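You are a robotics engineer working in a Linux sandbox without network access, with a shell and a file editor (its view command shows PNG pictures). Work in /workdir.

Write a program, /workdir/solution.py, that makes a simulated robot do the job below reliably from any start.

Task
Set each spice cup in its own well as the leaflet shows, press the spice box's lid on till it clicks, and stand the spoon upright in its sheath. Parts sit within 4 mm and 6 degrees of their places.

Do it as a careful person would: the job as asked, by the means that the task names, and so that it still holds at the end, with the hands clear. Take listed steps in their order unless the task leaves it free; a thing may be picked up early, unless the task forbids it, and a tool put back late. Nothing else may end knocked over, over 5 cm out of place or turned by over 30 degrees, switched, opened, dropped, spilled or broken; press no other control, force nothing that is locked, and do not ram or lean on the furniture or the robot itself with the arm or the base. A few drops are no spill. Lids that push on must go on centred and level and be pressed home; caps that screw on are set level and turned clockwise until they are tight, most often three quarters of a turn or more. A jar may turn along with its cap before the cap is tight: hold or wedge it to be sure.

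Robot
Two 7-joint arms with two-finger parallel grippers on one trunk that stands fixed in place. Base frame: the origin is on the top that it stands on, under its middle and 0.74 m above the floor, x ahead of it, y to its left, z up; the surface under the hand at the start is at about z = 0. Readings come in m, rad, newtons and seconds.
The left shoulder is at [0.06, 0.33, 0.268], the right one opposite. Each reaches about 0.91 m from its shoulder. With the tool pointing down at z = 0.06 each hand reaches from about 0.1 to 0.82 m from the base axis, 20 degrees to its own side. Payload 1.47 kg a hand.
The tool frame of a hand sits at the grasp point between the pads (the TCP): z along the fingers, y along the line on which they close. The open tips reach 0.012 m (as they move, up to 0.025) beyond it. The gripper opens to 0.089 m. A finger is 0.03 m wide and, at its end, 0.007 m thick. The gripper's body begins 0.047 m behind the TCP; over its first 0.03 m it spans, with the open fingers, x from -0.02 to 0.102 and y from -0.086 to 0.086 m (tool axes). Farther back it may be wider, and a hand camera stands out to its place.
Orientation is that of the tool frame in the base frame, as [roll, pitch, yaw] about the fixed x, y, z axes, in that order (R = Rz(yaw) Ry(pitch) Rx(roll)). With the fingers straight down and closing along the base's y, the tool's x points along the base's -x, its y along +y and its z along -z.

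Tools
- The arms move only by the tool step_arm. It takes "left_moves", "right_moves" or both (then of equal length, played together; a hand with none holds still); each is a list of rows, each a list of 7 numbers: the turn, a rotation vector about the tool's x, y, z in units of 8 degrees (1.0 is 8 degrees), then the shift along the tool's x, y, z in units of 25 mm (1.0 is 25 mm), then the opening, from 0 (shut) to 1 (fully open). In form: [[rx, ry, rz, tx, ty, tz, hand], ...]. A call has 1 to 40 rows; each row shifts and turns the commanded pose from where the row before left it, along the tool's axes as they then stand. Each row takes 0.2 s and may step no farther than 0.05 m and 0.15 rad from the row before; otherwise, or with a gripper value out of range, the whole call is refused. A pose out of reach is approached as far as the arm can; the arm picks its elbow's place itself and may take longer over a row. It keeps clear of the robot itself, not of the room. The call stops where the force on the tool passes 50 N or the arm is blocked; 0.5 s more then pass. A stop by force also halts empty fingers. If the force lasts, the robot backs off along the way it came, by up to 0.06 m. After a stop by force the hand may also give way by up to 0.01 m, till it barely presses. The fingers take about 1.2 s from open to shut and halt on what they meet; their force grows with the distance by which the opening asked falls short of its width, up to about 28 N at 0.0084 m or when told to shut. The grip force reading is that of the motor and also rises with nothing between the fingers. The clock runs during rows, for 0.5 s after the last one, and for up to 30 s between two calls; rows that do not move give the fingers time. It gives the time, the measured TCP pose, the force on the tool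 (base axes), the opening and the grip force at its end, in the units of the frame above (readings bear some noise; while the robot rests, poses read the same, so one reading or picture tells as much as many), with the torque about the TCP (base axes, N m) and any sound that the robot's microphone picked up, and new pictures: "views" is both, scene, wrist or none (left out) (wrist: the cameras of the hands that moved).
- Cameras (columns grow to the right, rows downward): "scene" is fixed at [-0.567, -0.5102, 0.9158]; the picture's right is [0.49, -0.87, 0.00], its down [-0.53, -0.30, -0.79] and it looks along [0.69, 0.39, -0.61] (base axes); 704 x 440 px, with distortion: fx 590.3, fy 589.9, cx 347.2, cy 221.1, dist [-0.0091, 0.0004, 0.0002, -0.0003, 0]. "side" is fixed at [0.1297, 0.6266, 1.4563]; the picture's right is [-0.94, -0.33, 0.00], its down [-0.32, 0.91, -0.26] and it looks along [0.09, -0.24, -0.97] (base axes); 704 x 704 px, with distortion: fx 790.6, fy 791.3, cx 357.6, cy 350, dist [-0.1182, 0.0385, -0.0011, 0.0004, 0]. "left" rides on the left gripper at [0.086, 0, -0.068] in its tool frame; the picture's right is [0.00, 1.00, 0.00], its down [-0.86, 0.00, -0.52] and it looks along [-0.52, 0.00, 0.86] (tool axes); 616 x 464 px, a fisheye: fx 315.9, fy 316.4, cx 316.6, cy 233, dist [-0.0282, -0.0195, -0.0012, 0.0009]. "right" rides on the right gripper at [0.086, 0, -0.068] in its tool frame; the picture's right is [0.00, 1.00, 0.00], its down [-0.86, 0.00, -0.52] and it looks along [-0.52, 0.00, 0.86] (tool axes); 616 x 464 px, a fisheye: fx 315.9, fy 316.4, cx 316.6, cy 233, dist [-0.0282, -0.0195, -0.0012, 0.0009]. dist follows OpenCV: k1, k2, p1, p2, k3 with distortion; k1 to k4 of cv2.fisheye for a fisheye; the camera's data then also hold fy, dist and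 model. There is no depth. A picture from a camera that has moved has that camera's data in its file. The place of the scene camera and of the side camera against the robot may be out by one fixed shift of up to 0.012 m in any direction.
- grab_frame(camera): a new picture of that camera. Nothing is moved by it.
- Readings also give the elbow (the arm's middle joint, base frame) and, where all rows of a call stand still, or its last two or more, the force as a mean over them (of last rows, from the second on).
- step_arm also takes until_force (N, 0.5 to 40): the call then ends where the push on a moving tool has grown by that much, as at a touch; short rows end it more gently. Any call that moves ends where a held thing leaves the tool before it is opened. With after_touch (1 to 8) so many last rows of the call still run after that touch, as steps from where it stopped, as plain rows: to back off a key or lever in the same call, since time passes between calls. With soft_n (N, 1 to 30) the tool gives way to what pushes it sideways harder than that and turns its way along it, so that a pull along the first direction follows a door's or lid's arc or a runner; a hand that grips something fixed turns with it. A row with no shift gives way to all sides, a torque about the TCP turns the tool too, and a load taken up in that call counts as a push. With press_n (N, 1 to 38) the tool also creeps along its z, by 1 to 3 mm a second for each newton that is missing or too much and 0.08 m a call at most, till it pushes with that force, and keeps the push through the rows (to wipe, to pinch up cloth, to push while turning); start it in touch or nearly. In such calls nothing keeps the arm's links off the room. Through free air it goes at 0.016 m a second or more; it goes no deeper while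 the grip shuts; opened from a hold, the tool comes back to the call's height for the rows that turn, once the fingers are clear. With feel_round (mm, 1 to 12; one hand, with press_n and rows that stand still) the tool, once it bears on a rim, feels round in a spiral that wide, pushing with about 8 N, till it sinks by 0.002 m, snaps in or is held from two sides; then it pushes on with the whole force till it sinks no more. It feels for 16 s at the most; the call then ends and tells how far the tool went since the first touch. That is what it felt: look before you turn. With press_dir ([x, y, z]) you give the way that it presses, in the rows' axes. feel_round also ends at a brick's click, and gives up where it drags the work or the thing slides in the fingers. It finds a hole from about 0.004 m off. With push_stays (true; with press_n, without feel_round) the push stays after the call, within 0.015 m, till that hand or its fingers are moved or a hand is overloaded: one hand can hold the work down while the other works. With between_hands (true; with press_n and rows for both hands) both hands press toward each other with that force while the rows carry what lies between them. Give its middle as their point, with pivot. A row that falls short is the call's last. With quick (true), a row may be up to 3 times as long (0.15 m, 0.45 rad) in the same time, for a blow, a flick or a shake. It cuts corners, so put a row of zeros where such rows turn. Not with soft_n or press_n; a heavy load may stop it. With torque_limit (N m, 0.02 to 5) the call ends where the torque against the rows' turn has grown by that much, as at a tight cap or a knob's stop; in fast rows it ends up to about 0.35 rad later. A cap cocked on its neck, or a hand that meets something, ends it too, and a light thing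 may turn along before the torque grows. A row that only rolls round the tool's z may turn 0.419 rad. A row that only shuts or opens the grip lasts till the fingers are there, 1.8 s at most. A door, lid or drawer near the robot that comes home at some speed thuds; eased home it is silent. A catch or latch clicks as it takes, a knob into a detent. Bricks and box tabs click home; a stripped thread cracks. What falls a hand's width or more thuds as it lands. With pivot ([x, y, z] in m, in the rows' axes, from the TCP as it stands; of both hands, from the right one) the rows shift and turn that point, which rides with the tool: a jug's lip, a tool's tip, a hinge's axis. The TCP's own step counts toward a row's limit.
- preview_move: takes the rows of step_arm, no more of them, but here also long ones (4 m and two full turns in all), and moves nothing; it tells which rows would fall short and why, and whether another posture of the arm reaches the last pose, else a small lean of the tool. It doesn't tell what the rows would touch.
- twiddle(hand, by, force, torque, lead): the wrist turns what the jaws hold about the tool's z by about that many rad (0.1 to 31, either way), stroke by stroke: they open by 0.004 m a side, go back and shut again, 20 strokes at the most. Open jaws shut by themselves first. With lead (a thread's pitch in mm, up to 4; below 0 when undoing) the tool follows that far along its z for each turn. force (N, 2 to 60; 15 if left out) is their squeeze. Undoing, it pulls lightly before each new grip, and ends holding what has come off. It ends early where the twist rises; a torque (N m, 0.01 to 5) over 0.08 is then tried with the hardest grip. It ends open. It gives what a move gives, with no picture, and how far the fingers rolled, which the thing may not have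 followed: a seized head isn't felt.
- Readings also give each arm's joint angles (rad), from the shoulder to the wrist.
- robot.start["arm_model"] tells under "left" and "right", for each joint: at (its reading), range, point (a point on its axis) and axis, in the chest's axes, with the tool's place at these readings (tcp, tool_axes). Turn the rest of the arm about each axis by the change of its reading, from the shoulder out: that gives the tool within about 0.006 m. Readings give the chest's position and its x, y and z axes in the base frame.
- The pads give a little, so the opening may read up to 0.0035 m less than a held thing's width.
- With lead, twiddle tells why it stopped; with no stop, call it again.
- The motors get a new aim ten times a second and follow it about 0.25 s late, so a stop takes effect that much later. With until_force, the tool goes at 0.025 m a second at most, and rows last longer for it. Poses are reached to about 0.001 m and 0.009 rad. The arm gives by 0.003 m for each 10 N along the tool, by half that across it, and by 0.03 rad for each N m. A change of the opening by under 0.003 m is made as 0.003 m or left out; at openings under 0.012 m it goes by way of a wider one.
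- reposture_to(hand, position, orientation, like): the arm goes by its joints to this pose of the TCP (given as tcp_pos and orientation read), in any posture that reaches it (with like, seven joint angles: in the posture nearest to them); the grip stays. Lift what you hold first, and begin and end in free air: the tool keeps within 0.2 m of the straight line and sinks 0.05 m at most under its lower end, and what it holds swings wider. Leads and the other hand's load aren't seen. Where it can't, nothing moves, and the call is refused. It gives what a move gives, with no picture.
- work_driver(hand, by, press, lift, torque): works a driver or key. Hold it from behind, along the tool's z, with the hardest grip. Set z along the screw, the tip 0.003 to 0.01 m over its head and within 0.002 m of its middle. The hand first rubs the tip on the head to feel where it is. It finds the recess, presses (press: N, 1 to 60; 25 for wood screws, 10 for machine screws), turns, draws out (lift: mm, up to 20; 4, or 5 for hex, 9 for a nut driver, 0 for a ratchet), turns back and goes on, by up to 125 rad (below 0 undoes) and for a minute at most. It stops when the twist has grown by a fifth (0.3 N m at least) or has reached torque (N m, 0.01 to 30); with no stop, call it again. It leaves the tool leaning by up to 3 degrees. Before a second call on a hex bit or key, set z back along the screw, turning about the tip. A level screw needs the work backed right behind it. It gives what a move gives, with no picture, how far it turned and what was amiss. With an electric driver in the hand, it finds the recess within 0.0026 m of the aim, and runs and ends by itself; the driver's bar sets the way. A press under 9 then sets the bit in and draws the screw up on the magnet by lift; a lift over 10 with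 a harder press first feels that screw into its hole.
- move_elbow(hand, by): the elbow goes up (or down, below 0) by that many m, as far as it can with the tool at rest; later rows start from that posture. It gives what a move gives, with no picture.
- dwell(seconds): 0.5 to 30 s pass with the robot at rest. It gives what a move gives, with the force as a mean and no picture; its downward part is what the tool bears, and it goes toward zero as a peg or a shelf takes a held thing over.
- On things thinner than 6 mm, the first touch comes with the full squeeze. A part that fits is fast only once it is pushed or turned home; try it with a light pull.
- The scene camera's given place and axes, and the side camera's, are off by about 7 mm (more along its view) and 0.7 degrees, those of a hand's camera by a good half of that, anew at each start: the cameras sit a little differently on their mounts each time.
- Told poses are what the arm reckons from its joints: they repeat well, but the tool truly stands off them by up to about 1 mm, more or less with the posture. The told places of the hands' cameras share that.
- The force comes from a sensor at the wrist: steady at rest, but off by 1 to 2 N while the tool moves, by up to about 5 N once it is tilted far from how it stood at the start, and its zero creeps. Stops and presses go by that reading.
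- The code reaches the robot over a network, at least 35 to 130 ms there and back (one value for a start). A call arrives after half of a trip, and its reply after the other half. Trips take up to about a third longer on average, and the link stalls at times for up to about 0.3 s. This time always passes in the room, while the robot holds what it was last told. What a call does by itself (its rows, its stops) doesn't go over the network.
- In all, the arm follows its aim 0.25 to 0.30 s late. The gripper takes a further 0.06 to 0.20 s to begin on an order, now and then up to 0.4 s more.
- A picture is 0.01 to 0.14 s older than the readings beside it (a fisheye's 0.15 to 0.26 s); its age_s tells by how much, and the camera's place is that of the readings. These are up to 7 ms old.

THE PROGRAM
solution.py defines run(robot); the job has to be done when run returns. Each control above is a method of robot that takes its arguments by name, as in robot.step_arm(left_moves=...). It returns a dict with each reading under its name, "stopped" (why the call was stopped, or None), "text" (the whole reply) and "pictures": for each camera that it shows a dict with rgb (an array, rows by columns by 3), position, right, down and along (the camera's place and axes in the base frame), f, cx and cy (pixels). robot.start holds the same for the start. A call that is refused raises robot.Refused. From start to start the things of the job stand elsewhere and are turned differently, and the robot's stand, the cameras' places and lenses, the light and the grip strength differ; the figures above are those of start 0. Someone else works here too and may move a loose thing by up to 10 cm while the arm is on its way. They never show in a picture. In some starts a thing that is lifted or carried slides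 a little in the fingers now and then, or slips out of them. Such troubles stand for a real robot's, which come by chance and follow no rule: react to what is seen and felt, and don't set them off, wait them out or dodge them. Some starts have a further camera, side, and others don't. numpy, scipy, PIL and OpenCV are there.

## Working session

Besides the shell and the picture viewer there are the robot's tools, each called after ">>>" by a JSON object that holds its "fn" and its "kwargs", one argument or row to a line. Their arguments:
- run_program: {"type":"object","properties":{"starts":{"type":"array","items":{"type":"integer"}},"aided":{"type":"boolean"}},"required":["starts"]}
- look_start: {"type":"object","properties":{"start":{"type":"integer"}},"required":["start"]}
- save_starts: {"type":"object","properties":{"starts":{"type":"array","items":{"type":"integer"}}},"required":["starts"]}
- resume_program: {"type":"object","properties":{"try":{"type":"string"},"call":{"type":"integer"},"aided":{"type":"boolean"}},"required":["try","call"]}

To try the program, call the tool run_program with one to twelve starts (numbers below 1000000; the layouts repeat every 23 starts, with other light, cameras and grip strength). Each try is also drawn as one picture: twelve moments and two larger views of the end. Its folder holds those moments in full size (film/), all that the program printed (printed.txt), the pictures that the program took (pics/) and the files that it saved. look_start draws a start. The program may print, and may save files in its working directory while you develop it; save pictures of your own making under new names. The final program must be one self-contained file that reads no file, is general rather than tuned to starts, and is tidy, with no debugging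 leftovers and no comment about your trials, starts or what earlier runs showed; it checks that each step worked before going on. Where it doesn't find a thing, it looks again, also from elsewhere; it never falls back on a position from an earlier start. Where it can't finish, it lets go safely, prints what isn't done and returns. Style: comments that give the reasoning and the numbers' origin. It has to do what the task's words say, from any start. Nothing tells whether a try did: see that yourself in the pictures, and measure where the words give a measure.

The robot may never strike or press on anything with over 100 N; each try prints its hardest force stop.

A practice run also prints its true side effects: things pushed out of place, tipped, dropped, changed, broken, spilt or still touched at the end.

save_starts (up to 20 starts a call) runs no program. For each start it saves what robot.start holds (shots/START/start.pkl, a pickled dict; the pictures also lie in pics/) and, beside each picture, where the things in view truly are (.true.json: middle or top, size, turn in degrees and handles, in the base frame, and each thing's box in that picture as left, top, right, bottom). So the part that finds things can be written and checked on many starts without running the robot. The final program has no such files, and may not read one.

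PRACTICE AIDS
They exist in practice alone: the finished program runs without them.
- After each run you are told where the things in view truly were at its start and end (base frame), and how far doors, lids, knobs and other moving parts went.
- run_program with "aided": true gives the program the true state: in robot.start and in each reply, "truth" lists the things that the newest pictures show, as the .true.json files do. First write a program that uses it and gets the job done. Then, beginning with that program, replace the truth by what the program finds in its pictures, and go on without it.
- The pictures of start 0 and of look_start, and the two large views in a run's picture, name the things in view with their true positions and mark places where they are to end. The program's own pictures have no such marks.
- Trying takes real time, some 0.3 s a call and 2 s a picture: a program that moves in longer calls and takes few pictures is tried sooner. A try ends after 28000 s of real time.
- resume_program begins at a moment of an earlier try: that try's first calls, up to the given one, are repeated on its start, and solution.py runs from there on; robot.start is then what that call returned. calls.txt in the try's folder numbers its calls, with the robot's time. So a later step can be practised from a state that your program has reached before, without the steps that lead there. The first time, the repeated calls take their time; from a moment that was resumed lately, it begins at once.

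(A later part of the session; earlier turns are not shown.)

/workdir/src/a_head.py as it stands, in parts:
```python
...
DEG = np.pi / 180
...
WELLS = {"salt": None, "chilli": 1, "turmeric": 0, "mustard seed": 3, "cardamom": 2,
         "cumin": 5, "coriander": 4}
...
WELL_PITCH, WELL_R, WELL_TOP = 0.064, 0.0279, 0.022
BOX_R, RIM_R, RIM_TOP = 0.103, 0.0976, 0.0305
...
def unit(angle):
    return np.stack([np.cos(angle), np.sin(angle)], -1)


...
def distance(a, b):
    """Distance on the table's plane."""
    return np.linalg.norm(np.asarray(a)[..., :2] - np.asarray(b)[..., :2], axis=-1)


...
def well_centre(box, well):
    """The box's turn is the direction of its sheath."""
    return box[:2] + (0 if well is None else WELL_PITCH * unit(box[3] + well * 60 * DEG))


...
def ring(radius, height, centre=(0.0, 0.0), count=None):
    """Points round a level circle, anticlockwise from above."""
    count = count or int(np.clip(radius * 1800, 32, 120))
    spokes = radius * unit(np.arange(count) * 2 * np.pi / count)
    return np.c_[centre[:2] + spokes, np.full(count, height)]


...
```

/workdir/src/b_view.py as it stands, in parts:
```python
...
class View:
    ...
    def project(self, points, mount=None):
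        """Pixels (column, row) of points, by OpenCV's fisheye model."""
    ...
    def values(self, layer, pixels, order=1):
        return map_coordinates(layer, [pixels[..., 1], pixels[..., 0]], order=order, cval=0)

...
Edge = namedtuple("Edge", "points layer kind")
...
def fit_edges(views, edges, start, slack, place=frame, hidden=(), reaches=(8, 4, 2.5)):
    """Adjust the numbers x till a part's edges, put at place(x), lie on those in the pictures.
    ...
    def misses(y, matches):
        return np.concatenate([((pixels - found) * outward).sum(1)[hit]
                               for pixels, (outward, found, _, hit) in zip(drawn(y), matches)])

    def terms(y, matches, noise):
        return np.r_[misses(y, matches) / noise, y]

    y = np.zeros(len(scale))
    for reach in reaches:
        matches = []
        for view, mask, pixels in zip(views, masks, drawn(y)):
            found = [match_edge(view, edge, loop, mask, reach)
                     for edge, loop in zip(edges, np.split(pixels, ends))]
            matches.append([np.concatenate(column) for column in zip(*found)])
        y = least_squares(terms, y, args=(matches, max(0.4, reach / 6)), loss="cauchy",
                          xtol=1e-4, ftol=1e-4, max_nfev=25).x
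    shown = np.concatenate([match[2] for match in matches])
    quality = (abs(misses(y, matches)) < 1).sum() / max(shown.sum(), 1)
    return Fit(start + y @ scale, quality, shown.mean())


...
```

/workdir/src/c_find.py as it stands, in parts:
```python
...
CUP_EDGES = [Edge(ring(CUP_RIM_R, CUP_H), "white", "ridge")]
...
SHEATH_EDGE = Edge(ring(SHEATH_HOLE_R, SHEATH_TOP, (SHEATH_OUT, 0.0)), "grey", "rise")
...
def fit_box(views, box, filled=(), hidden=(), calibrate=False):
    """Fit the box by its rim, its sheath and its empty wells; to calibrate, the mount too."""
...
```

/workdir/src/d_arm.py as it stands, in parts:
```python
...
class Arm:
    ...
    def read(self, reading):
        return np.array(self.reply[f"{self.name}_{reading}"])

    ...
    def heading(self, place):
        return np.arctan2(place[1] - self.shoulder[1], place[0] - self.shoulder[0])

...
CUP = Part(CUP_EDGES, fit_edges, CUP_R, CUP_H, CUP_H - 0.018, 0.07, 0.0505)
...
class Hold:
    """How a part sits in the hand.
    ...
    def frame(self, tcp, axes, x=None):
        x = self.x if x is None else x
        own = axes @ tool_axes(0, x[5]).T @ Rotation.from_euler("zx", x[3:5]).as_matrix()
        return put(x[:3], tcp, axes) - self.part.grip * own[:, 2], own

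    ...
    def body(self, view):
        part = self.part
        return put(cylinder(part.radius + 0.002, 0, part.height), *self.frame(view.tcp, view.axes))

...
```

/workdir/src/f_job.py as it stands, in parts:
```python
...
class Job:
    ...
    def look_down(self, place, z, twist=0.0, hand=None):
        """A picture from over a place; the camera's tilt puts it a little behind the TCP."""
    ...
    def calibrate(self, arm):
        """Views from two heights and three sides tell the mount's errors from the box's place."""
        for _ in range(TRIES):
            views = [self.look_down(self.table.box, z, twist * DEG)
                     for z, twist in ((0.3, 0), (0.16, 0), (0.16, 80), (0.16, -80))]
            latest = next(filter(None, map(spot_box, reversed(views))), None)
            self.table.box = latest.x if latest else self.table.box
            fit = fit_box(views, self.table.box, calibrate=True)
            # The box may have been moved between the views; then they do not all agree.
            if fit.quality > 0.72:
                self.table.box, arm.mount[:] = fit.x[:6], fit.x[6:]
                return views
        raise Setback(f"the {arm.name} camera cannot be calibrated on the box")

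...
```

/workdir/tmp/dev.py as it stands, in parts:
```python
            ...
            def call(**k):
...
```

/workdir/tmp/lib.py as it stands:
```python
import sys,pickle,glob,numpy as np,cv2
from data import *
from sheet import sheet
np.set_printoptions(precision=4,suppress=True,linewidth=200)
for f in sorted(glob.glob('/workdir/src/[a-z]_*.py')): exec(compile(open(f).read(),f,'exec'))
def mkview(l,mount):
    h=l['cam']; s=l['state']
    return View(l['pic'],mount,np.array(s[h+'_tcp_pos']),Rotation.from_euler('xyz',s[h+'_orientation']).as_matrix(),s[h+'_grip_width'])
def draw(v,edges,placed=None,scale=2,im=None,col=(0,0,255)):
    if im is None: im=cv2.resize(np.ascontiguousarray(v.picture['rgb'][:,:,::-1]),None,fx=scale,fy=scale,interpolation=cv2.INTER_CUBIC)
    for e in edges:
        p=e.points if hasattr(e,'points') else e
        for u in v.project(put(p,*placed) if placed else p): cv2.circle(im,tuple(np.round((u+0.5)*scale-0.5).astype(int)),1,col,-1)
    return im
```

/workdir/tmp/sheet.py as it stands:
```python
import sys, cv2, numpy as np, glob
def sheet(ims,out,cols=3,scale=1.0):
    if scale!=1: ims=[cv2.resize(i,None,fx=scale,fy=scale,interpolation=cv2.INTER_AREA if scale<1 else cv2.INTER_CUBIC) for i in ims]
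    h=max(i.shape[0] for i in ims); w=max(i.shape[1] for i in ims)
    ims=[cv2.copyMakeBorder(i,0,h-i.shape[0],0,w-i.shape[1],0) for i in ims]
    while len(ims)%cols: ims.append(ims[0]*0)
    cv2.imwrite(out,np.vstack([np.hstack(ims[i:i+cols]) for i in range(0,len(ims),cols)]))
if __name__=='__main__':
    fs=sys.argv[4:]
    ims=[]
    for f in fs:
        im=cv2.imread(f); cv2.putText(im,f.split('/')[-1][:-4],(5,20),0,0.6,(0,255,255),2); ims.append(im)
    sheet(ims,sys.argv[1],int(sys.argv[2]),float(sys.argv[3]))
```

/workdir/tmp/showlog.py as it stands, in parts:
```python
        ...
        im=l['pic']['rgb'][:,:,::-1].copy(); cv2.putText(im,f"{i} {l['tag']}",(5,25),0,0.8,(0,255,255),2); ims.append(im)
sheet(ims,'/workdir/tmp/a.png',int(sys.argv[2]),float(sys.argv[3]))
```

```bash
cd /workdir && cat > tmp/data.py <<'E'
import pickle,glob,numpy as np,cv2
def load(f):
    L=pickle.load(open(f,'rb'))
    for l in L:
        if np.ndim(l['pic']['rgb'])<3: l['pic']['rgb']=cv2.imdecode(l['pic']['rgb'],1)
    return L
def logs(pat='007_*'):
    for f in sorted(glob.glob(f'/workdir/runs/{pat}/log.pkl')):
        yield f.split('/')[-2],load(f)
def truth(L):
    T={}
    for l in L:
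        for t in l['truth'] or []: T[t['name']]=t
    return T
def boxtrue(T):
    B=T['spice box']; y=np.radians(B['yaw']); return np.r_[np.array(B['centre'][:2])-0.0148*np.array([np.cos(y),np.sin(y)]),0,y,0,0]
E
cat > tmp/show.py <<'E'
import sys,cv2
from data import *
from sheet import sheet
# show.py RUN cols scale call... (a-b for ranges)
L=load(glob.glob(f'/workdir/runs/{sys.argv[1]}*/log.pkl')[0]); want=[[int(x) for x in a.split('-')] for a in sys.argv[4:]]
ims=[]
for l in L:
    if any(w[0]<=l['call']<=w[-1] for w in want):
        im=l['pic']['rgb'][:,:,::-1].copy(); cv2.putText(im,f"{l['call']} {'/'.join(l['tag'].split('/')[-3:-1])}",(5,25),0,0.8,(0,255,255),2); ims.append(im)
sheet(ims,'/workdir/tmp/a.png',int(sys.argv[2]),float(sys.argv[3]))
E
sed -n '60,112p' runs/009_start0/out.txt | cut -c1-175; grep -v '^\[[0-9]*\]    ' runs/009_start0/out.txt; python tmp/show.py 009 4 0.55 70-100 170-215
```

```text
[62]    seat_cup/take/look l t=119.2 p=[0.2451, 0.3424, 0.0612] w=0.0515 F=[0.2, -0.1, -0.7] J=[-0.1, -0.6, 0.0, 3.1, 0.0, 0.8, -0.0]  
[63]    seat_cup/set_aside/carry/go l t=120.5 p=[0.2455, 0.342, 0.1054] w=0.0515 F=[0.0, -0.2, -1.0] J=[-0.1, -0.7, 0.0, 3.0, 0.0, 1.1, -0.0]  
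[64]    seat_cup/set_aside/carry/go l t=121.9 p=[0.3178, 0.3423, 0.1042] w=0.0515 F=[0.2, -0.1, -0.7] J=[-0.1, -0.4, 0.0, 2.8, 0.0, 0.9, -0.0]  
[65]    seat_cup/set_aside/look l t=122.7 p=[0.3173, 0.3424, 0.1043] w=0.0515 F=[-0.2, -0.2, -0.7] J=[-0.1, -0.4, 0.0, 2.8, 0.0, 0.9, -0.0]  
[66]    seat_cup/set_aside/go l t=124.4 p=[0.316, 0.3407, 0.0617] w=0.0515 F=[0.0, -0.2, -0.5] J=[-0.1, -0.3, 0.0, 2.8, 0.0, 0.7, -0.0]  
[67]    seat_cup/set_aside/lower/feel l t=126.4 p=[0.3161, 0.3404, 0.0461] w=0.0515 F=[0.1, -0.1, 0.3] J=[-0.1, -0.2, 0.0, 2.8, 0.0, 0.7, -0.0] stopped in row 7 (left hand): t
[68]    seat_cup/set_aside/let_go/grip l t=127.6 p=[0.3161, 0.3404, 0.046] w=0.0698 F=[0.1, 0.1, 0.1] J=[-0.1, -0.2, 0.0, 2.8, 0.0, 0.7, -0.0]  
[69]    seat_cup/set_aside/let_go/go l t=129.4 p=[0.321, 0.3405, 0.0759] w=0.0698 F=[0.2, 0.1, -0.1] J=[-0.1, -0.3, 0.0, 2.8, 0.0, 0.8, -0.0]  
[70]    seat_cup/close_in/plan_grasp/rise/go l t=131.0 p=[0.3363, 0.3412, 0.1643] w=0.0698 F=[0.3, 0.0, 0.4] J=[-0.1, -0.4, 0.0, 2.6, 0.0, 1.1, -0.0]  
[71]    seat_cup/close_in/plan_grasp/rise/go l t=132.0 p=[0.3364, 0.3405, 0.1701] w=0.0698 F=[0.0, 0.0, 0.3] J=[-0.1, -0.6, 0.0, 2.8, 0.0, 1.0, -0.0]  
[72]    seat_cup/close_in/plan_grasp/go l t=132.8 p=[0.3203, 0.3412, 0.1691] w=0.0698 F=[-0.1, 0.0, 0.3] J=[-0.1, -0.7, 0.0, 2.8, 0.0, 1.0, -0.0]  
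[74]    seat_cup/close_in/go l t=133.7 p=[0.3098, 0.3399, 0.1573] w=0.0698 F=[0.1, 0.0, 0.3] J=[-0.1, -0.7, 0.0, 2.9, 0.0, 1.0, -0.0]  
[75]    seat_cup/close_in/look l t=134.4 p=[0.3097, 0.34, 0.1572] w=0.0698 F=[0.2, -0.1, 0.4] J=[-0.1, -0.7, 0.0, 2.9, 0.0, 1.0, -0.0]  
[76]    seat_cup/take/go l t=136.4 p=[0.3108, 0.3383, 0.0794] w=0.0698 F=[-0.3, 0.1, 0.1] J=[-0.1, -0.5, 0.0, 3.0, 0.0, 0.7, -0.0]  
[77]    seat_cup/take/look l t=137.2 p=[0.311, 0.3383, 0.0799] w=0.0698 F=[0.0, -0.1, 0.2] J=[-0.1, -0.5, 0.0, 3.0, 0.0, 0.7, -0.0]  
[77] Setback: the salt is not where it was.
[78]    rise/go l t=138.9 p=[0.3115, 0.3387, 0.1702] w=0.0698 F=[-0.2, -0.3, 0.2] J=[-0.1, -0.7, 0.0, 2.8, 0.0, 1.1, -0.0]  
[79]    seat_cup/close_in/plan_grasp/go l t=139.7 p=[0.3205, 0.339, 0.1698] w=0.0698 F=[0.2, -0.3, 0.3] J=[-0.1, -0.7, 0.0, 2.8, 0.0, 1.0, -0.0]  
[81]    seat_cup/close_in/go l t=140.6 p=[0.3114, 0.3391, 0.157] w=0.0698 F=[-0.2, -0.2, 0.2] J=[-0.1, -0.7, 0.0, 2.9, 0.0, 1.0, -0.0]  
[82]    seat_cup/close_in/look l t=141.3 p=[0.3114, 0.3391, 0.1571] w=0.0698 F=[0.1, 0.0, 0.3] J=[-0.1, -0.7, 0.0, 2.9, 0.0, 1.0, -0.0]  
[83]    seat_cup/close_in/plan_grasp/rise/go l t=142.3 p=[0.3112, 0.3394, 0.1699] w=0.0698 F=[0.1, 0.2, 0.2] J=[-0.1, -0.7, 0.0, 2.8, 0.0, 1.1, -0.0]  
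[84]    seat_cup/close_in/plan_grasp/go l t=143.5 p=[0.3115, 0.263, 0.1695] w=0.0698 F=[0.2, 0.1, 0.2] J=[0.1, -0.7, 0.1, 2.8, 0.1, 1.0, -0.1]  
[86]    seat_cup/close_in/go l t=144.4 p=[0.2929, 0.2685, 0.1571] w=0.0698 F=[-0.3, -0.1, 0.0] J=[0.1, -0.8, 0.1, 2.9, 0.1, 1.0, -0.1]  
[87]    seat_cup/close_in/look l t=145.2 p=[0.2929, 0.2685, 0.157] w=0.0698 F=[0.0, -0.3, 0.4] J=[0.1, -0.8, 0.1, 2.9, 0.1, 1.0, -0.1]  
[88]    seat_cup/take/go l t=147.1 p=[0.2967, 0.2673, 0.0791] w=0.0698 F=[-0.1, -0.3, 0.5] J=[0.2, -0.5, 0.1, 3.0, 0.1, 0.7, -0.1]  
[89]    seat_cup/take/look l t=148.0 p=[0.2968, 0.2672, 0.0793] w=0.0698 F=[-0.2, -0.2, 0.4] J=[0.2, -0.5, 0.1, 3.0, 0.1, 0.7, -0.1]  
[90]    seat_cup/take/feel l t=150.8 p=[0.2977, 0.2668, 0.0469] w=0.0698 F=[0.2, 0.0, 0.4] J=[0.2, -0.4, 0.1, 3.0, 0.1, 0.5, -0.1]  
[91]    seat_cup/take/grip l t=152.8 p=[0.2976, 0.2667, 0.0468] w=0.0508 F=[0.4, 0.0, 0.5] J=[0.2, -0.4, 0.1, 3.0, 0.1, 0.5, -0.1]  
[92]    seat_cup/take/go l t=153.8 p=[0.298, 0.2667, 0.0625] w=0.0508 F=[0.4, 0.1, -0.3] J=[0.1, -0.5, 0.1, 3.0, 0.1, 0.6, -0.1]  
[93]    seat_cup/take/look l t=154.6 p=[0.2977, 0.2667, 0.0622] w=0.0508 F=[0.3, 0.1, -0.5] J=[0.1, -0.5, 0.1, 3.0, 0.1, 0.6, -0.1]  
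[94]    seat_cup/carry/go l t=155.9 p=[0.298, 0.2665, 0.1032] w=0.0508 F=[0.3, -0.2, -0.4] J=[0.2, -0.6, 0.1, 3.0, 0.1, 0.8, -0.1]  
[95]    seat_cup/carry/go l t=158.7 p=[0.4041, 0.1025, 0.1033] w=0.0508 F=[0.1, 0.2, -0.6] J=[0.3, 0.0, 0.3, 2.4, 0.0, 0.7, -0.1]  
[96]    seat_cup/aim/look l t=159.5 p=[0.4041, 0.103, 0.1035] w=0.0508 F=[0.3, 0.0, -0.6] J=[0.3, 0.0, 0.3, 2.4, 0.0, 0.7, -0.1]  
[97]    seat_cup/aim/go l t=160.9 p=[0.4023, 0.1019, 0.0754] w=0.0508 F=[0.2, 0.0, -0.1] J=[0.3, 0.1, 0.3, 2.5, -0.0, 0.6, -0.0]  
[98]    seat_cup/aim/look l t=161.7 p=[0.4024, 0.102, 0.0756] w=0.0508 F=[0.2, -0.2, -0.3] J=[0.3, 0.1, 0.3, 2.5, -0.0, 0.6, -0.0]  
[99]    seat_cup/aim/go l t=162.6 p=[0.4047, 0.0997, 0.0787] w=0.0508 F=[0.2, -0.1, -0.4] J=[0.3, 0.1, 0.3, 2.5, -0.0, 0.6, -0.0]  
[100]    seat_cup/lower/feel l t=164.6 p=[0.4044, 0.0999, 0.0635] w=0.0508 F=[0.0, 0.2, -0.4] J=[0.3, 0.1, 0.3, 2.5, -0.1, 0.5, -0.0] stopped in row 7 (left hand): the force o
[101]    seat_cup/go l t=165.8 p=[0.4045, 0.0991, 0.094] w=0.0508 F=[0.3, 0.1, -0.5] J=[0.3, 0.0, 0.3, 2.5, 0.0, 0.6, -0.1]  
[101] Setback: the salt did not go down into its well.
[102]    set_aside/carry/go l t=166.6 p=[0.4047, 0.0993, 0.1061] w=0.0508 F=[0.0, -0.2, -0.5] J=[0.3, -0.0, 0.3, 2.5, 0.0, 0.7, -0.1]  
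[103]    set_aside/carry/go l t=169.4 p=[0.353, 0.2714, 0.1067] w=0.0508 F=[0.1, -0.5, -0.4] J=[0.1, -0.4, 0.1, 2.8, 0.1, 0.7, -0.1]  
[104]    set_aside/look l t=170.2 p=[0.3531, 0.2714, 0.1064] w=0.0508 F=[0.1, -0.1, -0.2] J=[0.1, -0.4, 0.1, 2.8, 0.1, 0.7, -0.1]  
[105]    set_aside/go l t=171.8 p=[0.3485, 0.2721, 0.0605] w=0.0508 F=[0.2, -0.1, -0.3] J=[0.1, -0.2, 0.1, 2.9, 0.1, 0.5, -0.1]  
[106]    set_aside/lower/feel l t=173.7 p=[0.3494, 0.2722, 0.0473] w=0.0508 F=[0.3, -0.4, 0.6] J=[0.1, -0.2, 0.1, 2.9, 0.0, 0.5, -0.1] stopped in row 7 (left hand): the force 
[107]    set_aside/let_go/grip l t=174.9 p=[0.3495, 0.2723, 0.0473] w=0.0698 F=[0.0, 0.0, 0.2] J=[0.1, -0.2, 0.1, 2.9, 0.0, 0.5, -0.1]  
[108]    set_aside/let_go/go l t=176.7 p=[0.3495, 0.2723, 0.0774] w=0.0698 F=[0.2, -0.3, 0.2] J=[0.1, -0.3, 0.1, 2.8, 0.1, 0.6, -0.1]  
[109]    rise/go l t=178.3 p=[0.3512, 0.2721, 0.1682] w=0.0698 F=[0.3, 0.0, 0.2] J=[0.1, -0.5, 0.1, 2.7, 0.1, 1.0, -0.1]  
[110]    seat_cup/close_in/plan_grasp/go l t=179.2 p=[0.3496, 0.2701, 0.1689] w=0.0698 F=[0.3, 0.1, 0.2] J=[0.1, -0.5, 0.1, 2.7, 0.1, 1.0, -0.1]  
[112]    seat_cup/close_in/go l t=180.0 p=[0.3497, 0.2699, 0.1564] w=0.0698 F=[0.2, -0.1, 0.3] J=[0.1, -0.5, 0.1, 2.7, 0.1, 0.9, -0.1]  
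[113]    seat_cup/close_in/look l t=180.8 p=[0.3497, 0.2699, 0.1566] w=0.0698 F=[0.0, -0.2, 0.4] J=[0.1, -0.5, 0.1, 2.7, 0.1, 0.9, -0.1]  
[114]    seat_cup/take/go l t=182.8 p=[0.3485, 0.2713, 0.0797] w=0.0698 F=[0.1, 0.0, 0.1] J=[0.1, -0.3, 0.1, 2.8, 0.1, 0.6, -0.1]  
[115]    seat_cup/take/look l t=183.5 p=[0.3486, 0.2712, 0.0801] w=0.0698 F=[0.0, 0.0, 0.3] J=[0.1, -0.3, 0.1, 2.8, 0.1, 0.6, -0.1]  
[116]    seat_cup/take/feel l t=186.6 p=[0.349, 0.2715, 0.0464] w=0.0698 F=[0.2, -0.4, 0.2] J=[0.1, -0.2, 0.1, 2.9, 0.0, 0.5, -0.0]  
[77] Setback: the salt is not where it was.
[101] Setback: the salt did not go down into its well.
[127] Setback: the salt did not go down into its well.
[153] Setback: the salt did not go down into its well.
[182] cup salt [ 2.3  0.7  4.3  0.  33.3  4.1] 0.91 0.04
[235] Setback: the box does not stay in its place.
[294] Setback: the box does not stay in its place.
[352] Setback: the box does not stay in its place.
[411] Setback: the box does not stay in its place.
[469] Setback: the box does not stay in its place.
[476] Not done: crash
Traceback (most recent call last):
  File "solution.py", line 1170, in run
    try: _run(Spy())
         ~~~~^^^^^^^
  File "solution.py", line 1131, in run
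    job.persist(job.seat_cup, name)
    ~~~~~~~~~~~^^^^^^^^^^^^^^^^^^^^
  File "solution.py", line 1112, in persist
    return step(*arguments)
  File "solution.py", line 1010, in seat_cup
    raise Setback("the box does not stay in its place")
<run_path>.Setback: the box does not stay in its place
```

View /workdir/tmp/a.png

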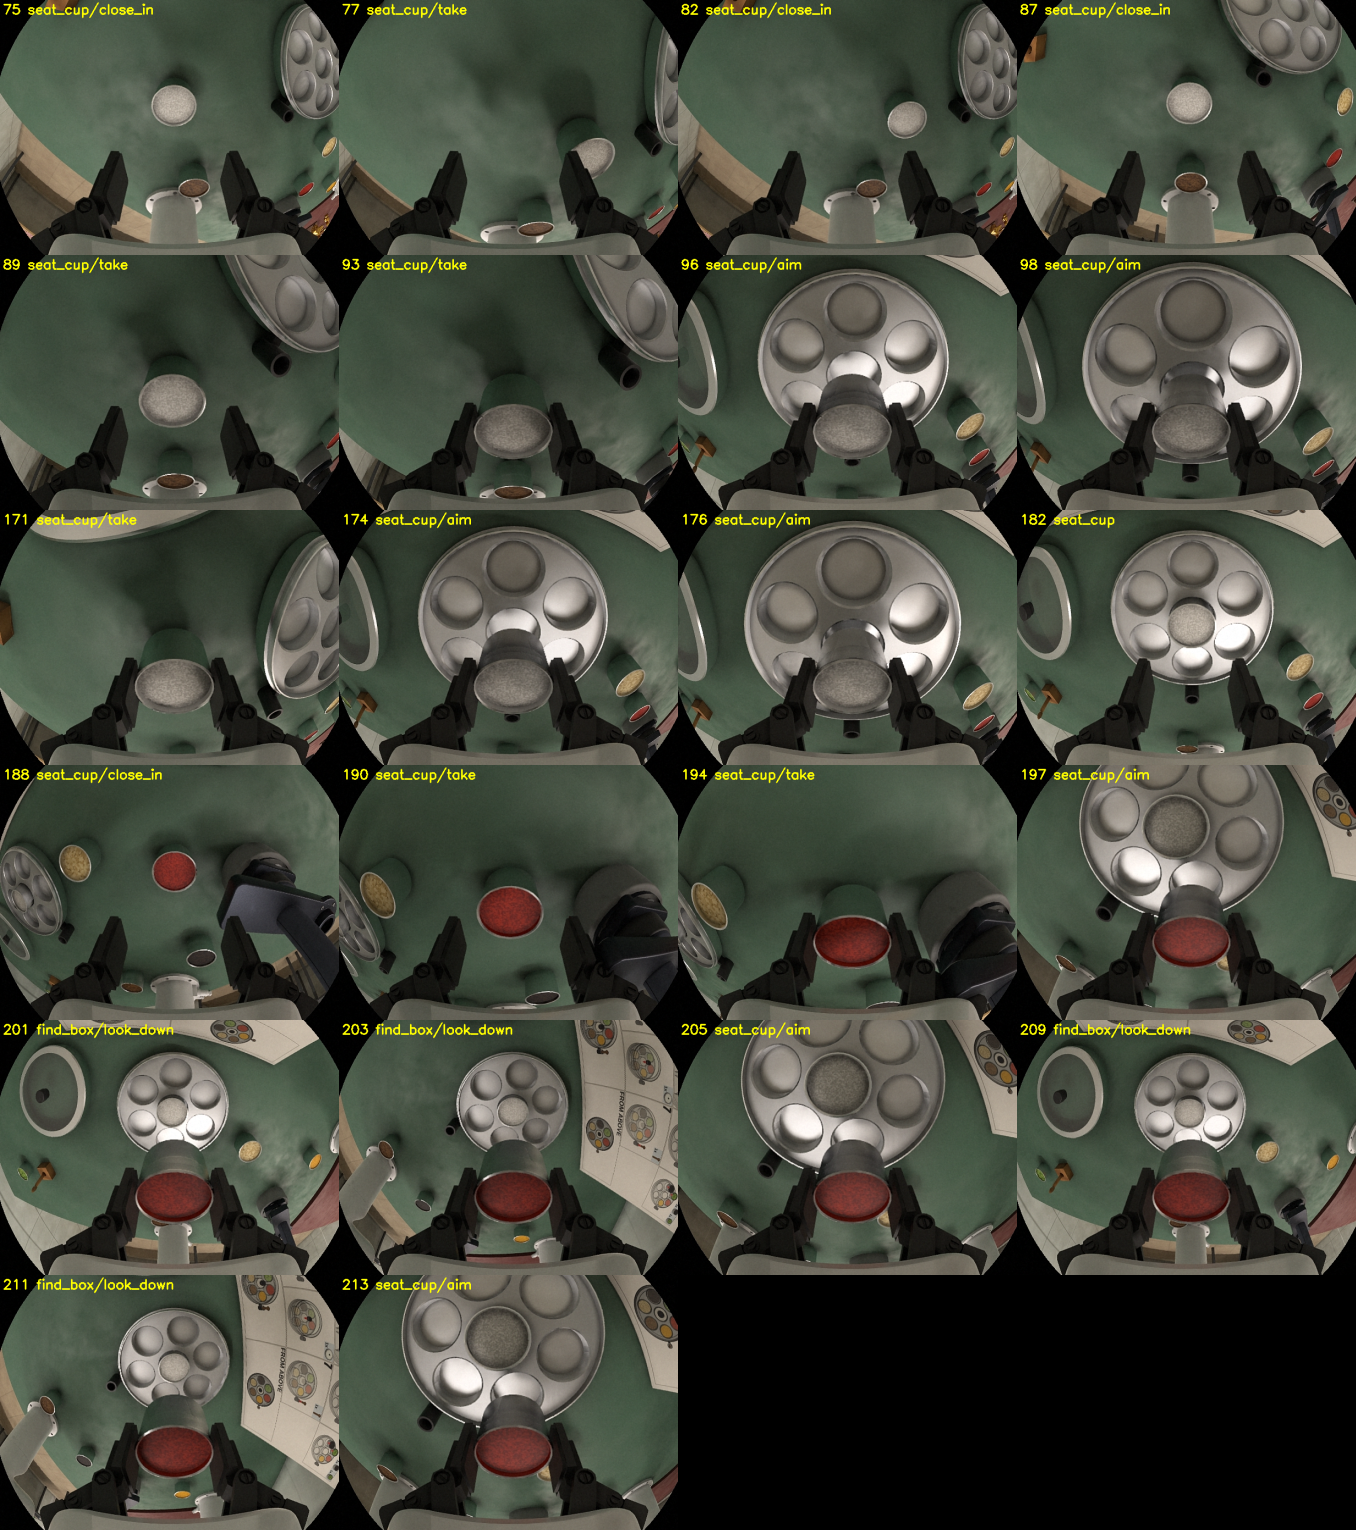

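```bash
cd /workdir/tmp && cat >> lib.py <<'E'
def runlog(pat):
    L=load(glob.glob(f'/workdir/runs/{pat}*/log.pkl')[0]); M={}
    for h in ('left','right'):
        m=np.zeros(6); C=[l for l in L if 'calibrate' in l['tag'] and l['cam']==h][-4:]
        V=[mkview(l,m) for l in C]; b=next(filter(None,map(spot_box,V[::-1]))).x
        f=fit_box(V,b,calibrate=True); M[h]=f.x[6:]; M[h+'box']=f.x[:6]
    return {l['call']:l for l in L},M
def tplace(l,name):
    t=[t for t in l['truth'] if t['name'].startswith(name)]
    if not t: return None
    t=t[0]
    if name=='spice box': return boxtrue({name:t})
    return np.r_[t['centre'][:2],t['foot_top_z'][0],t['yaw']*DEG,0,0]
E
cat > t10.py <<'E'
from lib import *
L,M=runlog('009'); print(M)
ims=[]
for c in (98,197):
    l=L[c]; v=mkview(l,M['left']); b=M['leftbox']
    E=[Edge(ring(WELL_R, WELL_TOP, well_centre(np.zeros(6), w)), "grey", "step") for w in WELLS.values()]+[Edge(ring(RIM_R, RIM_TOP), "white", "ridge"), SHEATH_EDGE]
    v.picture=dict(v.picture,rgb=(255*(v.picture['rgb']/255.)**.7).astype(np.uint8))
    im=draw(v,[e.points[::2] for e in E],frame(b),2)
    ims.append(im[0:860,180:1080])
sheet(ims,'a.png',2,1)
E
python t10.py
```

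```text
{'left': array([ 0.0058,  0.003 ,  0.0002,  0.0025, -0.0278,  0.0556]), 'leftbox': array([0.4032, 0.1   , 0.    , 2.4101, 0.    , 0.    ]), 'right': array([-0.002 , -0.0031,  0.0022,  0.0009,  0.0068,  0.0056]), 'rightbox': array([0.404, 0.101, 0.   , 2.468, 0.   , 0.   ])}
```

View /workdir/tmp/a.png

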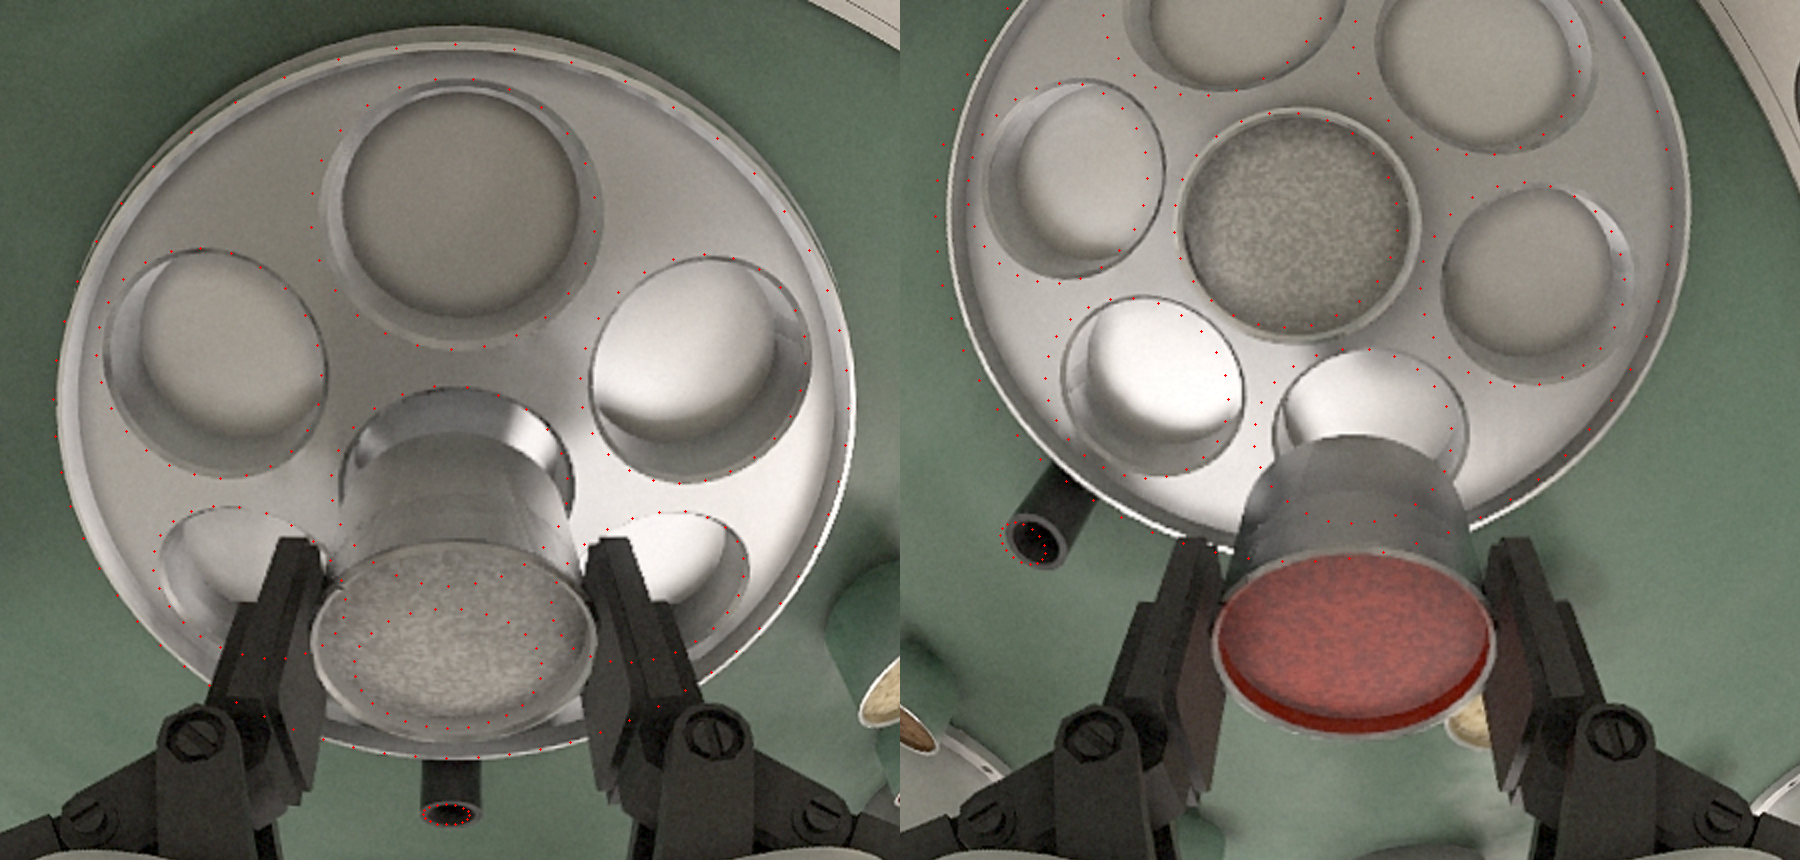

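```bash
cd /workdir && python - <<'E'
s=open('src/b_view.py').read()
s=s.replace('''        return np.r_[misses(y, matches) / noise, y]
''','''        miss = misses(y, matches) / noise  # Cauchy's loss lets stray edges count for little
        return np.r_[np.sign(miss) * np.sqrt(np.log1p(miss ** 2)), y]
''').replace('''max(0.4, reach / 6)), loss="cauchy",
''','''max(0.4, reach / 6)),
''')
open('src/b_view.py','w').write(s)
s=open('src/f_job.py').read()
s=s.replace('''            views = [self.look_down(self.table.box, z, twist * DEG)
                     for z, twist in ((0.3, 0), (0.16, 0), (0.16, 80), (0.16, -80))]
''','''            box = self.table.box[:2]
            views = [self.look_down(box - back * unit(arm.heading(box)), z, twist * DEG)
                     for back, z, twist in ((0, 0.3, 0), (0, 0.16, 0), (0.07, 0.17, 80),
                                            (0.07, 0.17, -80))]
''')
open('src/f_job.py','w').write(s)
E
cd tmp; cat > t10.py <<'E'
from lib import *
L,M=runlog('009'); print(M)
for c,l in L.items():
    if l['cam']!='left' or not 90<c<240: continue
    v=mkview(l,M['left']); b=M['leftbox']; s=f"{c} {l['tag'].split('/')[-2]}"
    name='salt' if c<183 else 'chilli'
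    if l['state']['left_grip_width']<.053:
        h=Hold(name,CUP); t=tplace(l,name)
        f=fit_edges([v],CUP_EDGES,h.x,[0.004, 0.001, 0.004, 0, 0.01, 0.08],lambda x:h.frame(v.tcp,v.axes,x)); h.x=f.x
        s+=f" x={(f.x*1e3).round(1)} q{f.quality:.2f} err={((h.frame(v.tcp,v.axes)[0]-t[:3])*1e3).round(1)}"
        if 'aim' in l['tag']:
            g=fit_box([v],b,[None] if c>183 else [],[h.body(v)]); s+=f" box {((g.x-b)*1e3).round(1)[[0,1,3]]} q{g.quality:.2f}"
        print(s)
E
python t10.py
```

```text
{'left': array([0.0004, 0.0029, 0.0001, 0.003 , 0.0004, 0.0077]), 'leftbox': array([0.4028, 0.0999, 0.    , 2.4658, 0.    , 0.    ]), 'right': array([-0.002 , -0.0031,  0.0022,  0.0009,  0.0068,  0.0057]), 'rightbox': array([0.404 , 0.101 , 0.    , 2.4679, 0.    , 0.    ])}
93 take x=[ -0.2   0.6  22.2   0.   -1.5 -11.8] q0.88 err=[-1.  -0.7  1. ]
96 aim x=[ 0.8  1.4 21.3  0.   0.4 -7.9] q0.85 err=[-0.1 -2.   1.2] box [-0.3 -0.4 -0.2] q0.85
98 aim x=[ -0.5   1.5  22.6   0.   -2.1 -19.4] q0.78 err=[-2.  -0.5 -0. ] box [-0.3 -0.4 -0.3] q0.92
104 set_aside x=[ 0.4  0.7 21.6  0.   4.9 -5.9] q0.88 err=[ 0.8 -0.7  2.8]
119 take x=[ 0.6  0.8 21.6  0.  -4.8 -4.5] q0.92 err=[-0.6 -0.2  1.1]
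122 aim x=[ -1.9   1.8  23.6   0.    4.8 -25.9] q0.70 err=[-3.6  0.3 -0.4] box [-0.3 -0.3 -0.1] q0.87
124 aim x=[ -1.9   2.1  23.6   0.    0.9 -25.4] q0.81 err=[-3.  -0.2 -0.5] box [-0.2 -0.4  0.5] q0.91
130 set_aside x=[ 0.5  0.9 21.5  0.  -5.5 -5.3] q0.96 err=[ 0.4 -1.2  2.2]
145 take x=[ -0.3   0.8  22.1   0.   -0.9 -23.3] q0.85 err=[-1.  -0.3  0.7]
148 aim x=[ -1.5   1.8  23.5   0.    7.1 -36.7] q0.81 err=[-2.9  0.3 -0.4] box [-0.2 -0.2 -0.5] q0.90
150 aim x=[ -1.1   1.7  23.2   0.    5.6 -24.5] q0.85 err=[-2.1 -0.1 -0.1] box [ 0.1 -0.3 -0.3] q0.93
156 set_aside x=[  0.6   0.5  21.3   0.    1.3 -11. ] q0.88 err=[ 0.4 -0.4  1.6]
171 take x=[ 1.2  0.8 21.5  0.   0.2 -6.2] q0.81 err=[ 0.5 -1.1  1.4]
174 aim x=[  0.1   1.7  22.3   0.   -3.7 -18.2] q0.89 err=[-1.8 -0.5  0.6] box [-0.2 -0.4 -0.1] q0.85
176 aim x=[ -0.6   2.   23.1   0.    6.9 -14.5] q0.82 err=[-2.3 -0.2 -0.3] box [-0.2 -0.1  0.8] q0.92
194 take x=[-1.1  0.9 24.4  0.  -0.1 11.8] q0.85 err=[-1.  -0.1 -1.3]
197 aim x=[-3.3  0.6 25.7  0.   5.5 -3.9] q0.89 err=[-2.4 -0.4 -1.7] box [ 0.1 -0.8 -0.3] q0.92
201 look_down x=[ -0.9   1.3  23.7   0.  -10.5  23.2] q0.81 err=[-1.1 -0.9  0.4]
203 look_down x=[-0.4 -1.1 22.9  0.   7.6 26.8] q0.89 err=[-0.2  1.8  1. ]
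205 aim x=[-3.1  0.3 25.5  0.  -6.9 -4.9] q0.85 err=[-1.8 -0.5 -1.8] box [ 0.  -0.6 -0.4] q0.91
209 look_down x=[-1.   1.4 23.8  0.  -7.6 22.9] q0.78 err=[-1.1 -1.1 -0.2]
211 look_down x=[-1.  -0.6 23.1  0.  12.2 22.5] q0.85 err=[-0.4  1.3  0.8]
213 aim x=[-3.5  0.7 26.   0.   6.1 -0.9] q0.89 err=[-2.7 -1.1 -2.2] box [ 0.3 -0.8  0.2] q0.90
217 look_down x=[-1.5  1.4 24.5  0.  -6.6 17.1] q0.81 err=[-0.9 -0.8 -0.8]
219 look_down x=[-0.4 -1.1 23.4  0.  11.6 24.3] q0.93 err=[-0.3  1.6  0.1]
221 aim x=[-3.3  0.6 25.6  0.   5.9  1.2] q0.89 err=[-2.9 -0.8 -2.2] box [ 0.1 -0.8 -0.1] q0.91
225 look_down x=[-1.1  1.5 23.9  0.  -4.8 23.1] q0.78 err=[-0.3 -1.4 -0.2]
227 look_down x=[-0.6 -0.7 23.1  0.  10.3 24. ] q0.85 err=[-0.4  1.4  0.4]
229 aim x=[-2.9  0.8 25.3  0.   6.1  2.9] q0.89 err=[-1.9 -1.  -1. ] box [ 0.2 -0.9  0.2] q0.92
233 look_down x=[-1.   1.2 24.2  0.  -8.2 23.2] q0.78 err=[-0.3 -0.8 -0.5]
235 look_down x=[-0.8 -0.6 23.2  0.   9.3 22.6] q0.85 err=[-0.1  1.1  0.6]
237 set_aside x=[ 0.3 -1.2 22.4  0.  14.7 30.9] q0.92 err=[-0.5  2.2  1.1]
```

```bash
cd /workdir/tmp && cat > t11.py <<'E'
from lib import *
L,M=runlog('009'); ims=[]
for c in (93,122,150,194,197,201,203,205,237):
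    l=L[c]; v=mkview(l,M['left']); h=Hold('a',CUP)
    print(c,((v.picture['position']-v.tcp)@v.axes*1e3).round(2),(v.picture['right']@v.axes).round(4),v.project(v.tcp).round(1),l['state']['left_grip_width'],v.picture['age_s'])
    v.picture=dict(v.picture,rgb=(255*(v.picture['rgb']/255.)**.6).astype(np.uint8))
    im=draw(v,[CUP_EDGES[0].points],h.frame(v.tcp,v.axes),3)
    ims.append(im[780:1140,690:1210])
sheet(ims,'a.png',3,1)
E
python t11.py
```

```text
93 [ 85.66   0.78 -67.77] [-0.0004  1.      0.0017] [314.1 338.7] 0.0508 0.22
122 [ 85.92   1.02 -67.74] [0.0006 1.0001 0.0015] [313.1 339.4] 0.0505 0.242
150 [ 85.98   0.95 -67.74] [-0.0003  1.0001  0.0012] [313.5 339.7] 0.0512 0.231
194 [ 86.72   0.76 -67.95] [0.0002 1.     0.0001] [313.7 340.3] 0.0512 0.232
197 [ 85.93   0.17 -67.7 ] [0.0007 1.     0.0002] [315.3 339.3] 0.0512 0.224
201 [ 85.98   0.66 -67.8 ] [0.0004 1.     0.0002] [314.  339.1] 0.0512 0.227
203 [ 85.41  -0.44 -67.77] [ 0.0003  1.0001 -0.0001] [317.2 338.6] 0.0512 0.236
205 [ 85.49   0.14 -67.75] [0.     1.     0.0007] [315.7 338.7] 0.0512 0.225
237 [ 85.59  -0.39 -67.98] [-0.0006  1.      0.0015] [317.6 338.8] 0.0512 0.218
```

View /workdir/tmp/a.png

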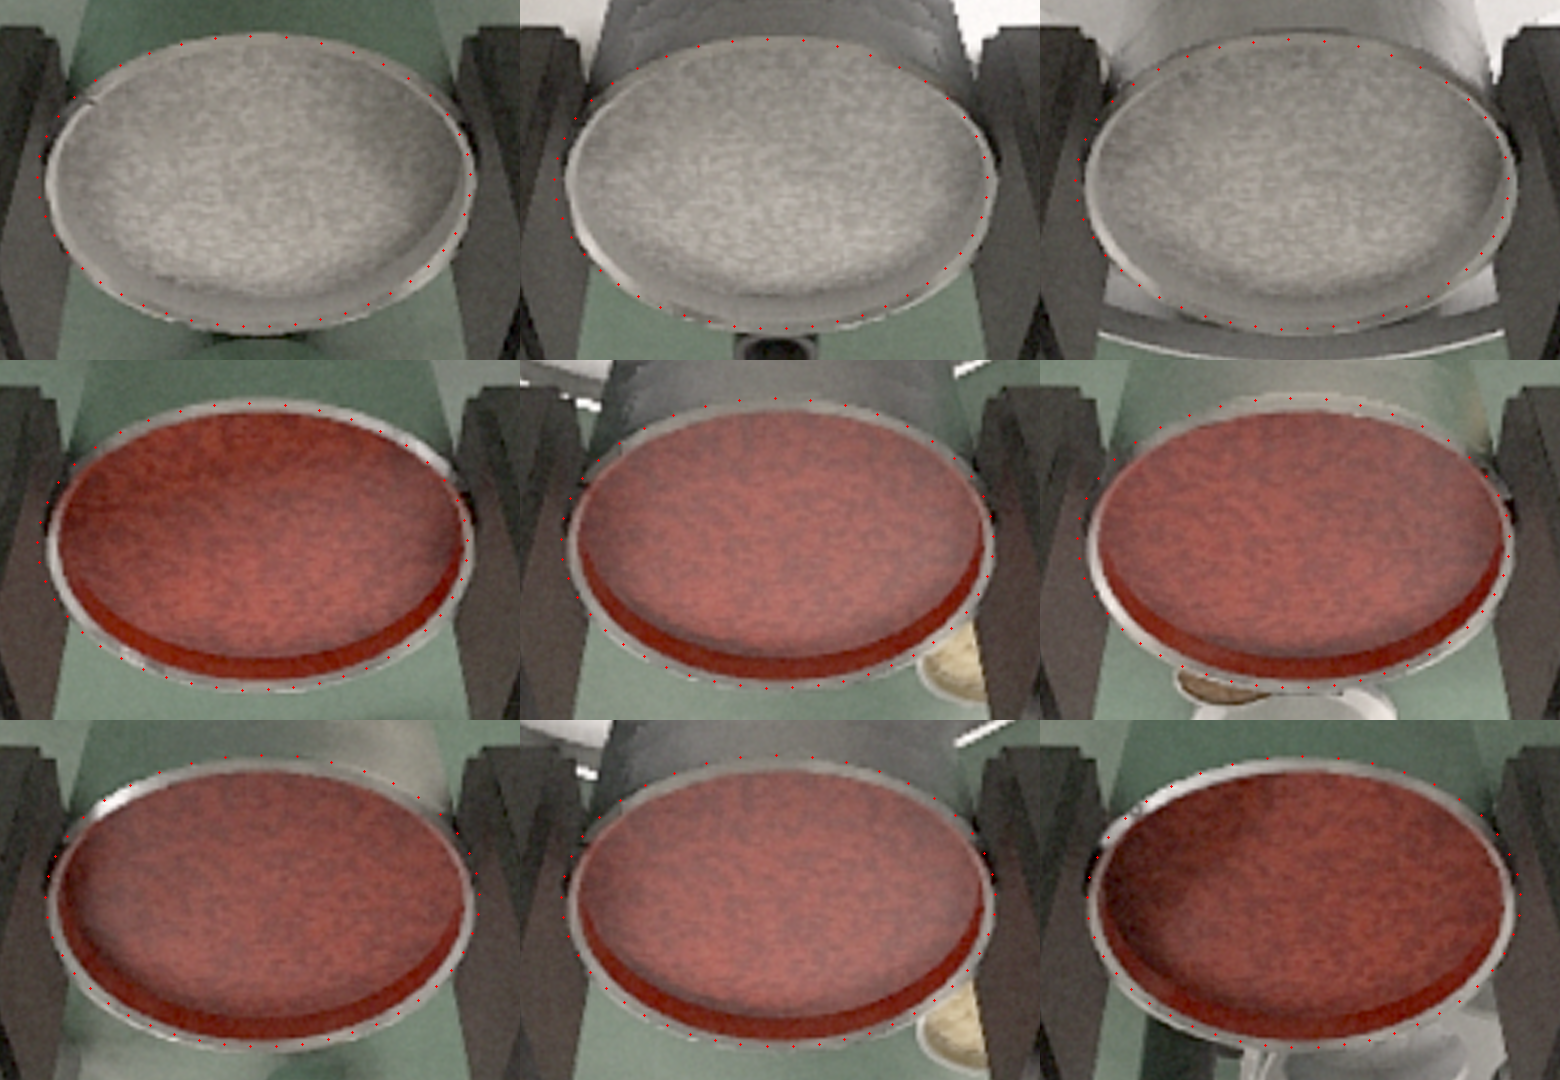

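```bash
cd /workdir/tmp && cat > t12.py <<'E'
from lib import *
import lib
mk0=lib.mkview
def rel(l):
    h=l['cam']; s=l['state']; A=Rotation.from_euler('xyz',s[h+'_orientation']).as_matrix(); p=l['pic']
    return np.array(s[h+'_tcp_pos']),A,(p['position']-s[h+'_tcp_pos'])@A, A.T@np.array([p['right'],p['down'],p['along']]).T
for name,L in list(logs('007_*'))[:4]+list(logs('009*')):
  T=truth(L); bt=boxtrue(T)
  for h in ('left',):
    Ls=[l for l in L if l['cam']==h and (l['tag'] in('box','survey') or 'calibrate' in l['tag'] or 'find_box' in l['tag'] or 'aim' in l['tag'])]
    R=[rel(l) for l in Ls]; p0=np.mean([r[2] for r in R],0); R0=Rotation.from_matrix([r[3] for r in R]).mean().as_matrix()
    s=f"{name} sd {(np.std([r[2] for r in R],0)*1e3).round(2)} rot {(np.std([Rotation.from_matrix(R0.T@r[3]).as_rotvec() for r in R],0)*1e3).round(2)}"
    for mode in 'cam','tcp':
        m=np.zeros(6); V=[]
        for l,(t,A,_,_) in zip(Ls,R):
            if mode=='tcp':
                B=A@R0; l=dict(l,pic=dict(l['pic'],position=t+A@p0,right=B[:,0],down=B[:,1],along=B[:,2]))
            v=mk0(l,m)
            if distance(v.eye,bt)<.25: V.append(v)
        f=fit_box(V[:7],bt,calibrate=True); m[:]=f.x[6:]
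        X=np.array([fit_box([v],f.x[:6]).x[:2]-bt[:2] for v in V])*1e3
        s+=f" | {mode} q{f.quality:.3f} mean {X.mean(0).round(1)} sd {X.std(0).round(2)}"
    print(s)
E
python t12.py
```

```text
007_start46 sd [0.58 0.48 0.29] rot [1.09 1.03 0.61] | cam q0.839 mean [ 0.4 -1. ] sd [0.15 0.05] | tcp q0.843 mean [0.1 0.4] sd [0.22 0.05]
007_start47 sd [0.31 0.57 0.15] rot [1.08 0.95 0.4 ] | cam q0.852 mean [ 0.4 -1.1] sd [0.17 0.07] | tcp q0.851 mean [-0.1 -0.5] sd [0.25 0.12]
007_start48 sd [0.73 0.44 0.17] rot [2.1  1.03 0.75] | cam q0.852 mean [ 0.  -1.6] sd [0.09 0.12] | tcp q0.851 mean [ 0.6 -0.1] sd [0.09 0.08]
007_start49 sd [0.49 0.27 0.14] rot [0.61 0.49 0.57] | cam q0.858 mean [0.6 0.1] sd [0.04 0.05] | tcp q0.855 mean [ 0.6 -0.6] sd [0.04 0.11]
009_start0 sd [0.33 0.52 0.15] rot [0.71 0.63 0.65] | cam q0.824 mean [-0.9  0.2] sd [0.24 0.39] | tcp q0.826 mean [0.3 0.2] sd [0.21 0.19]
```

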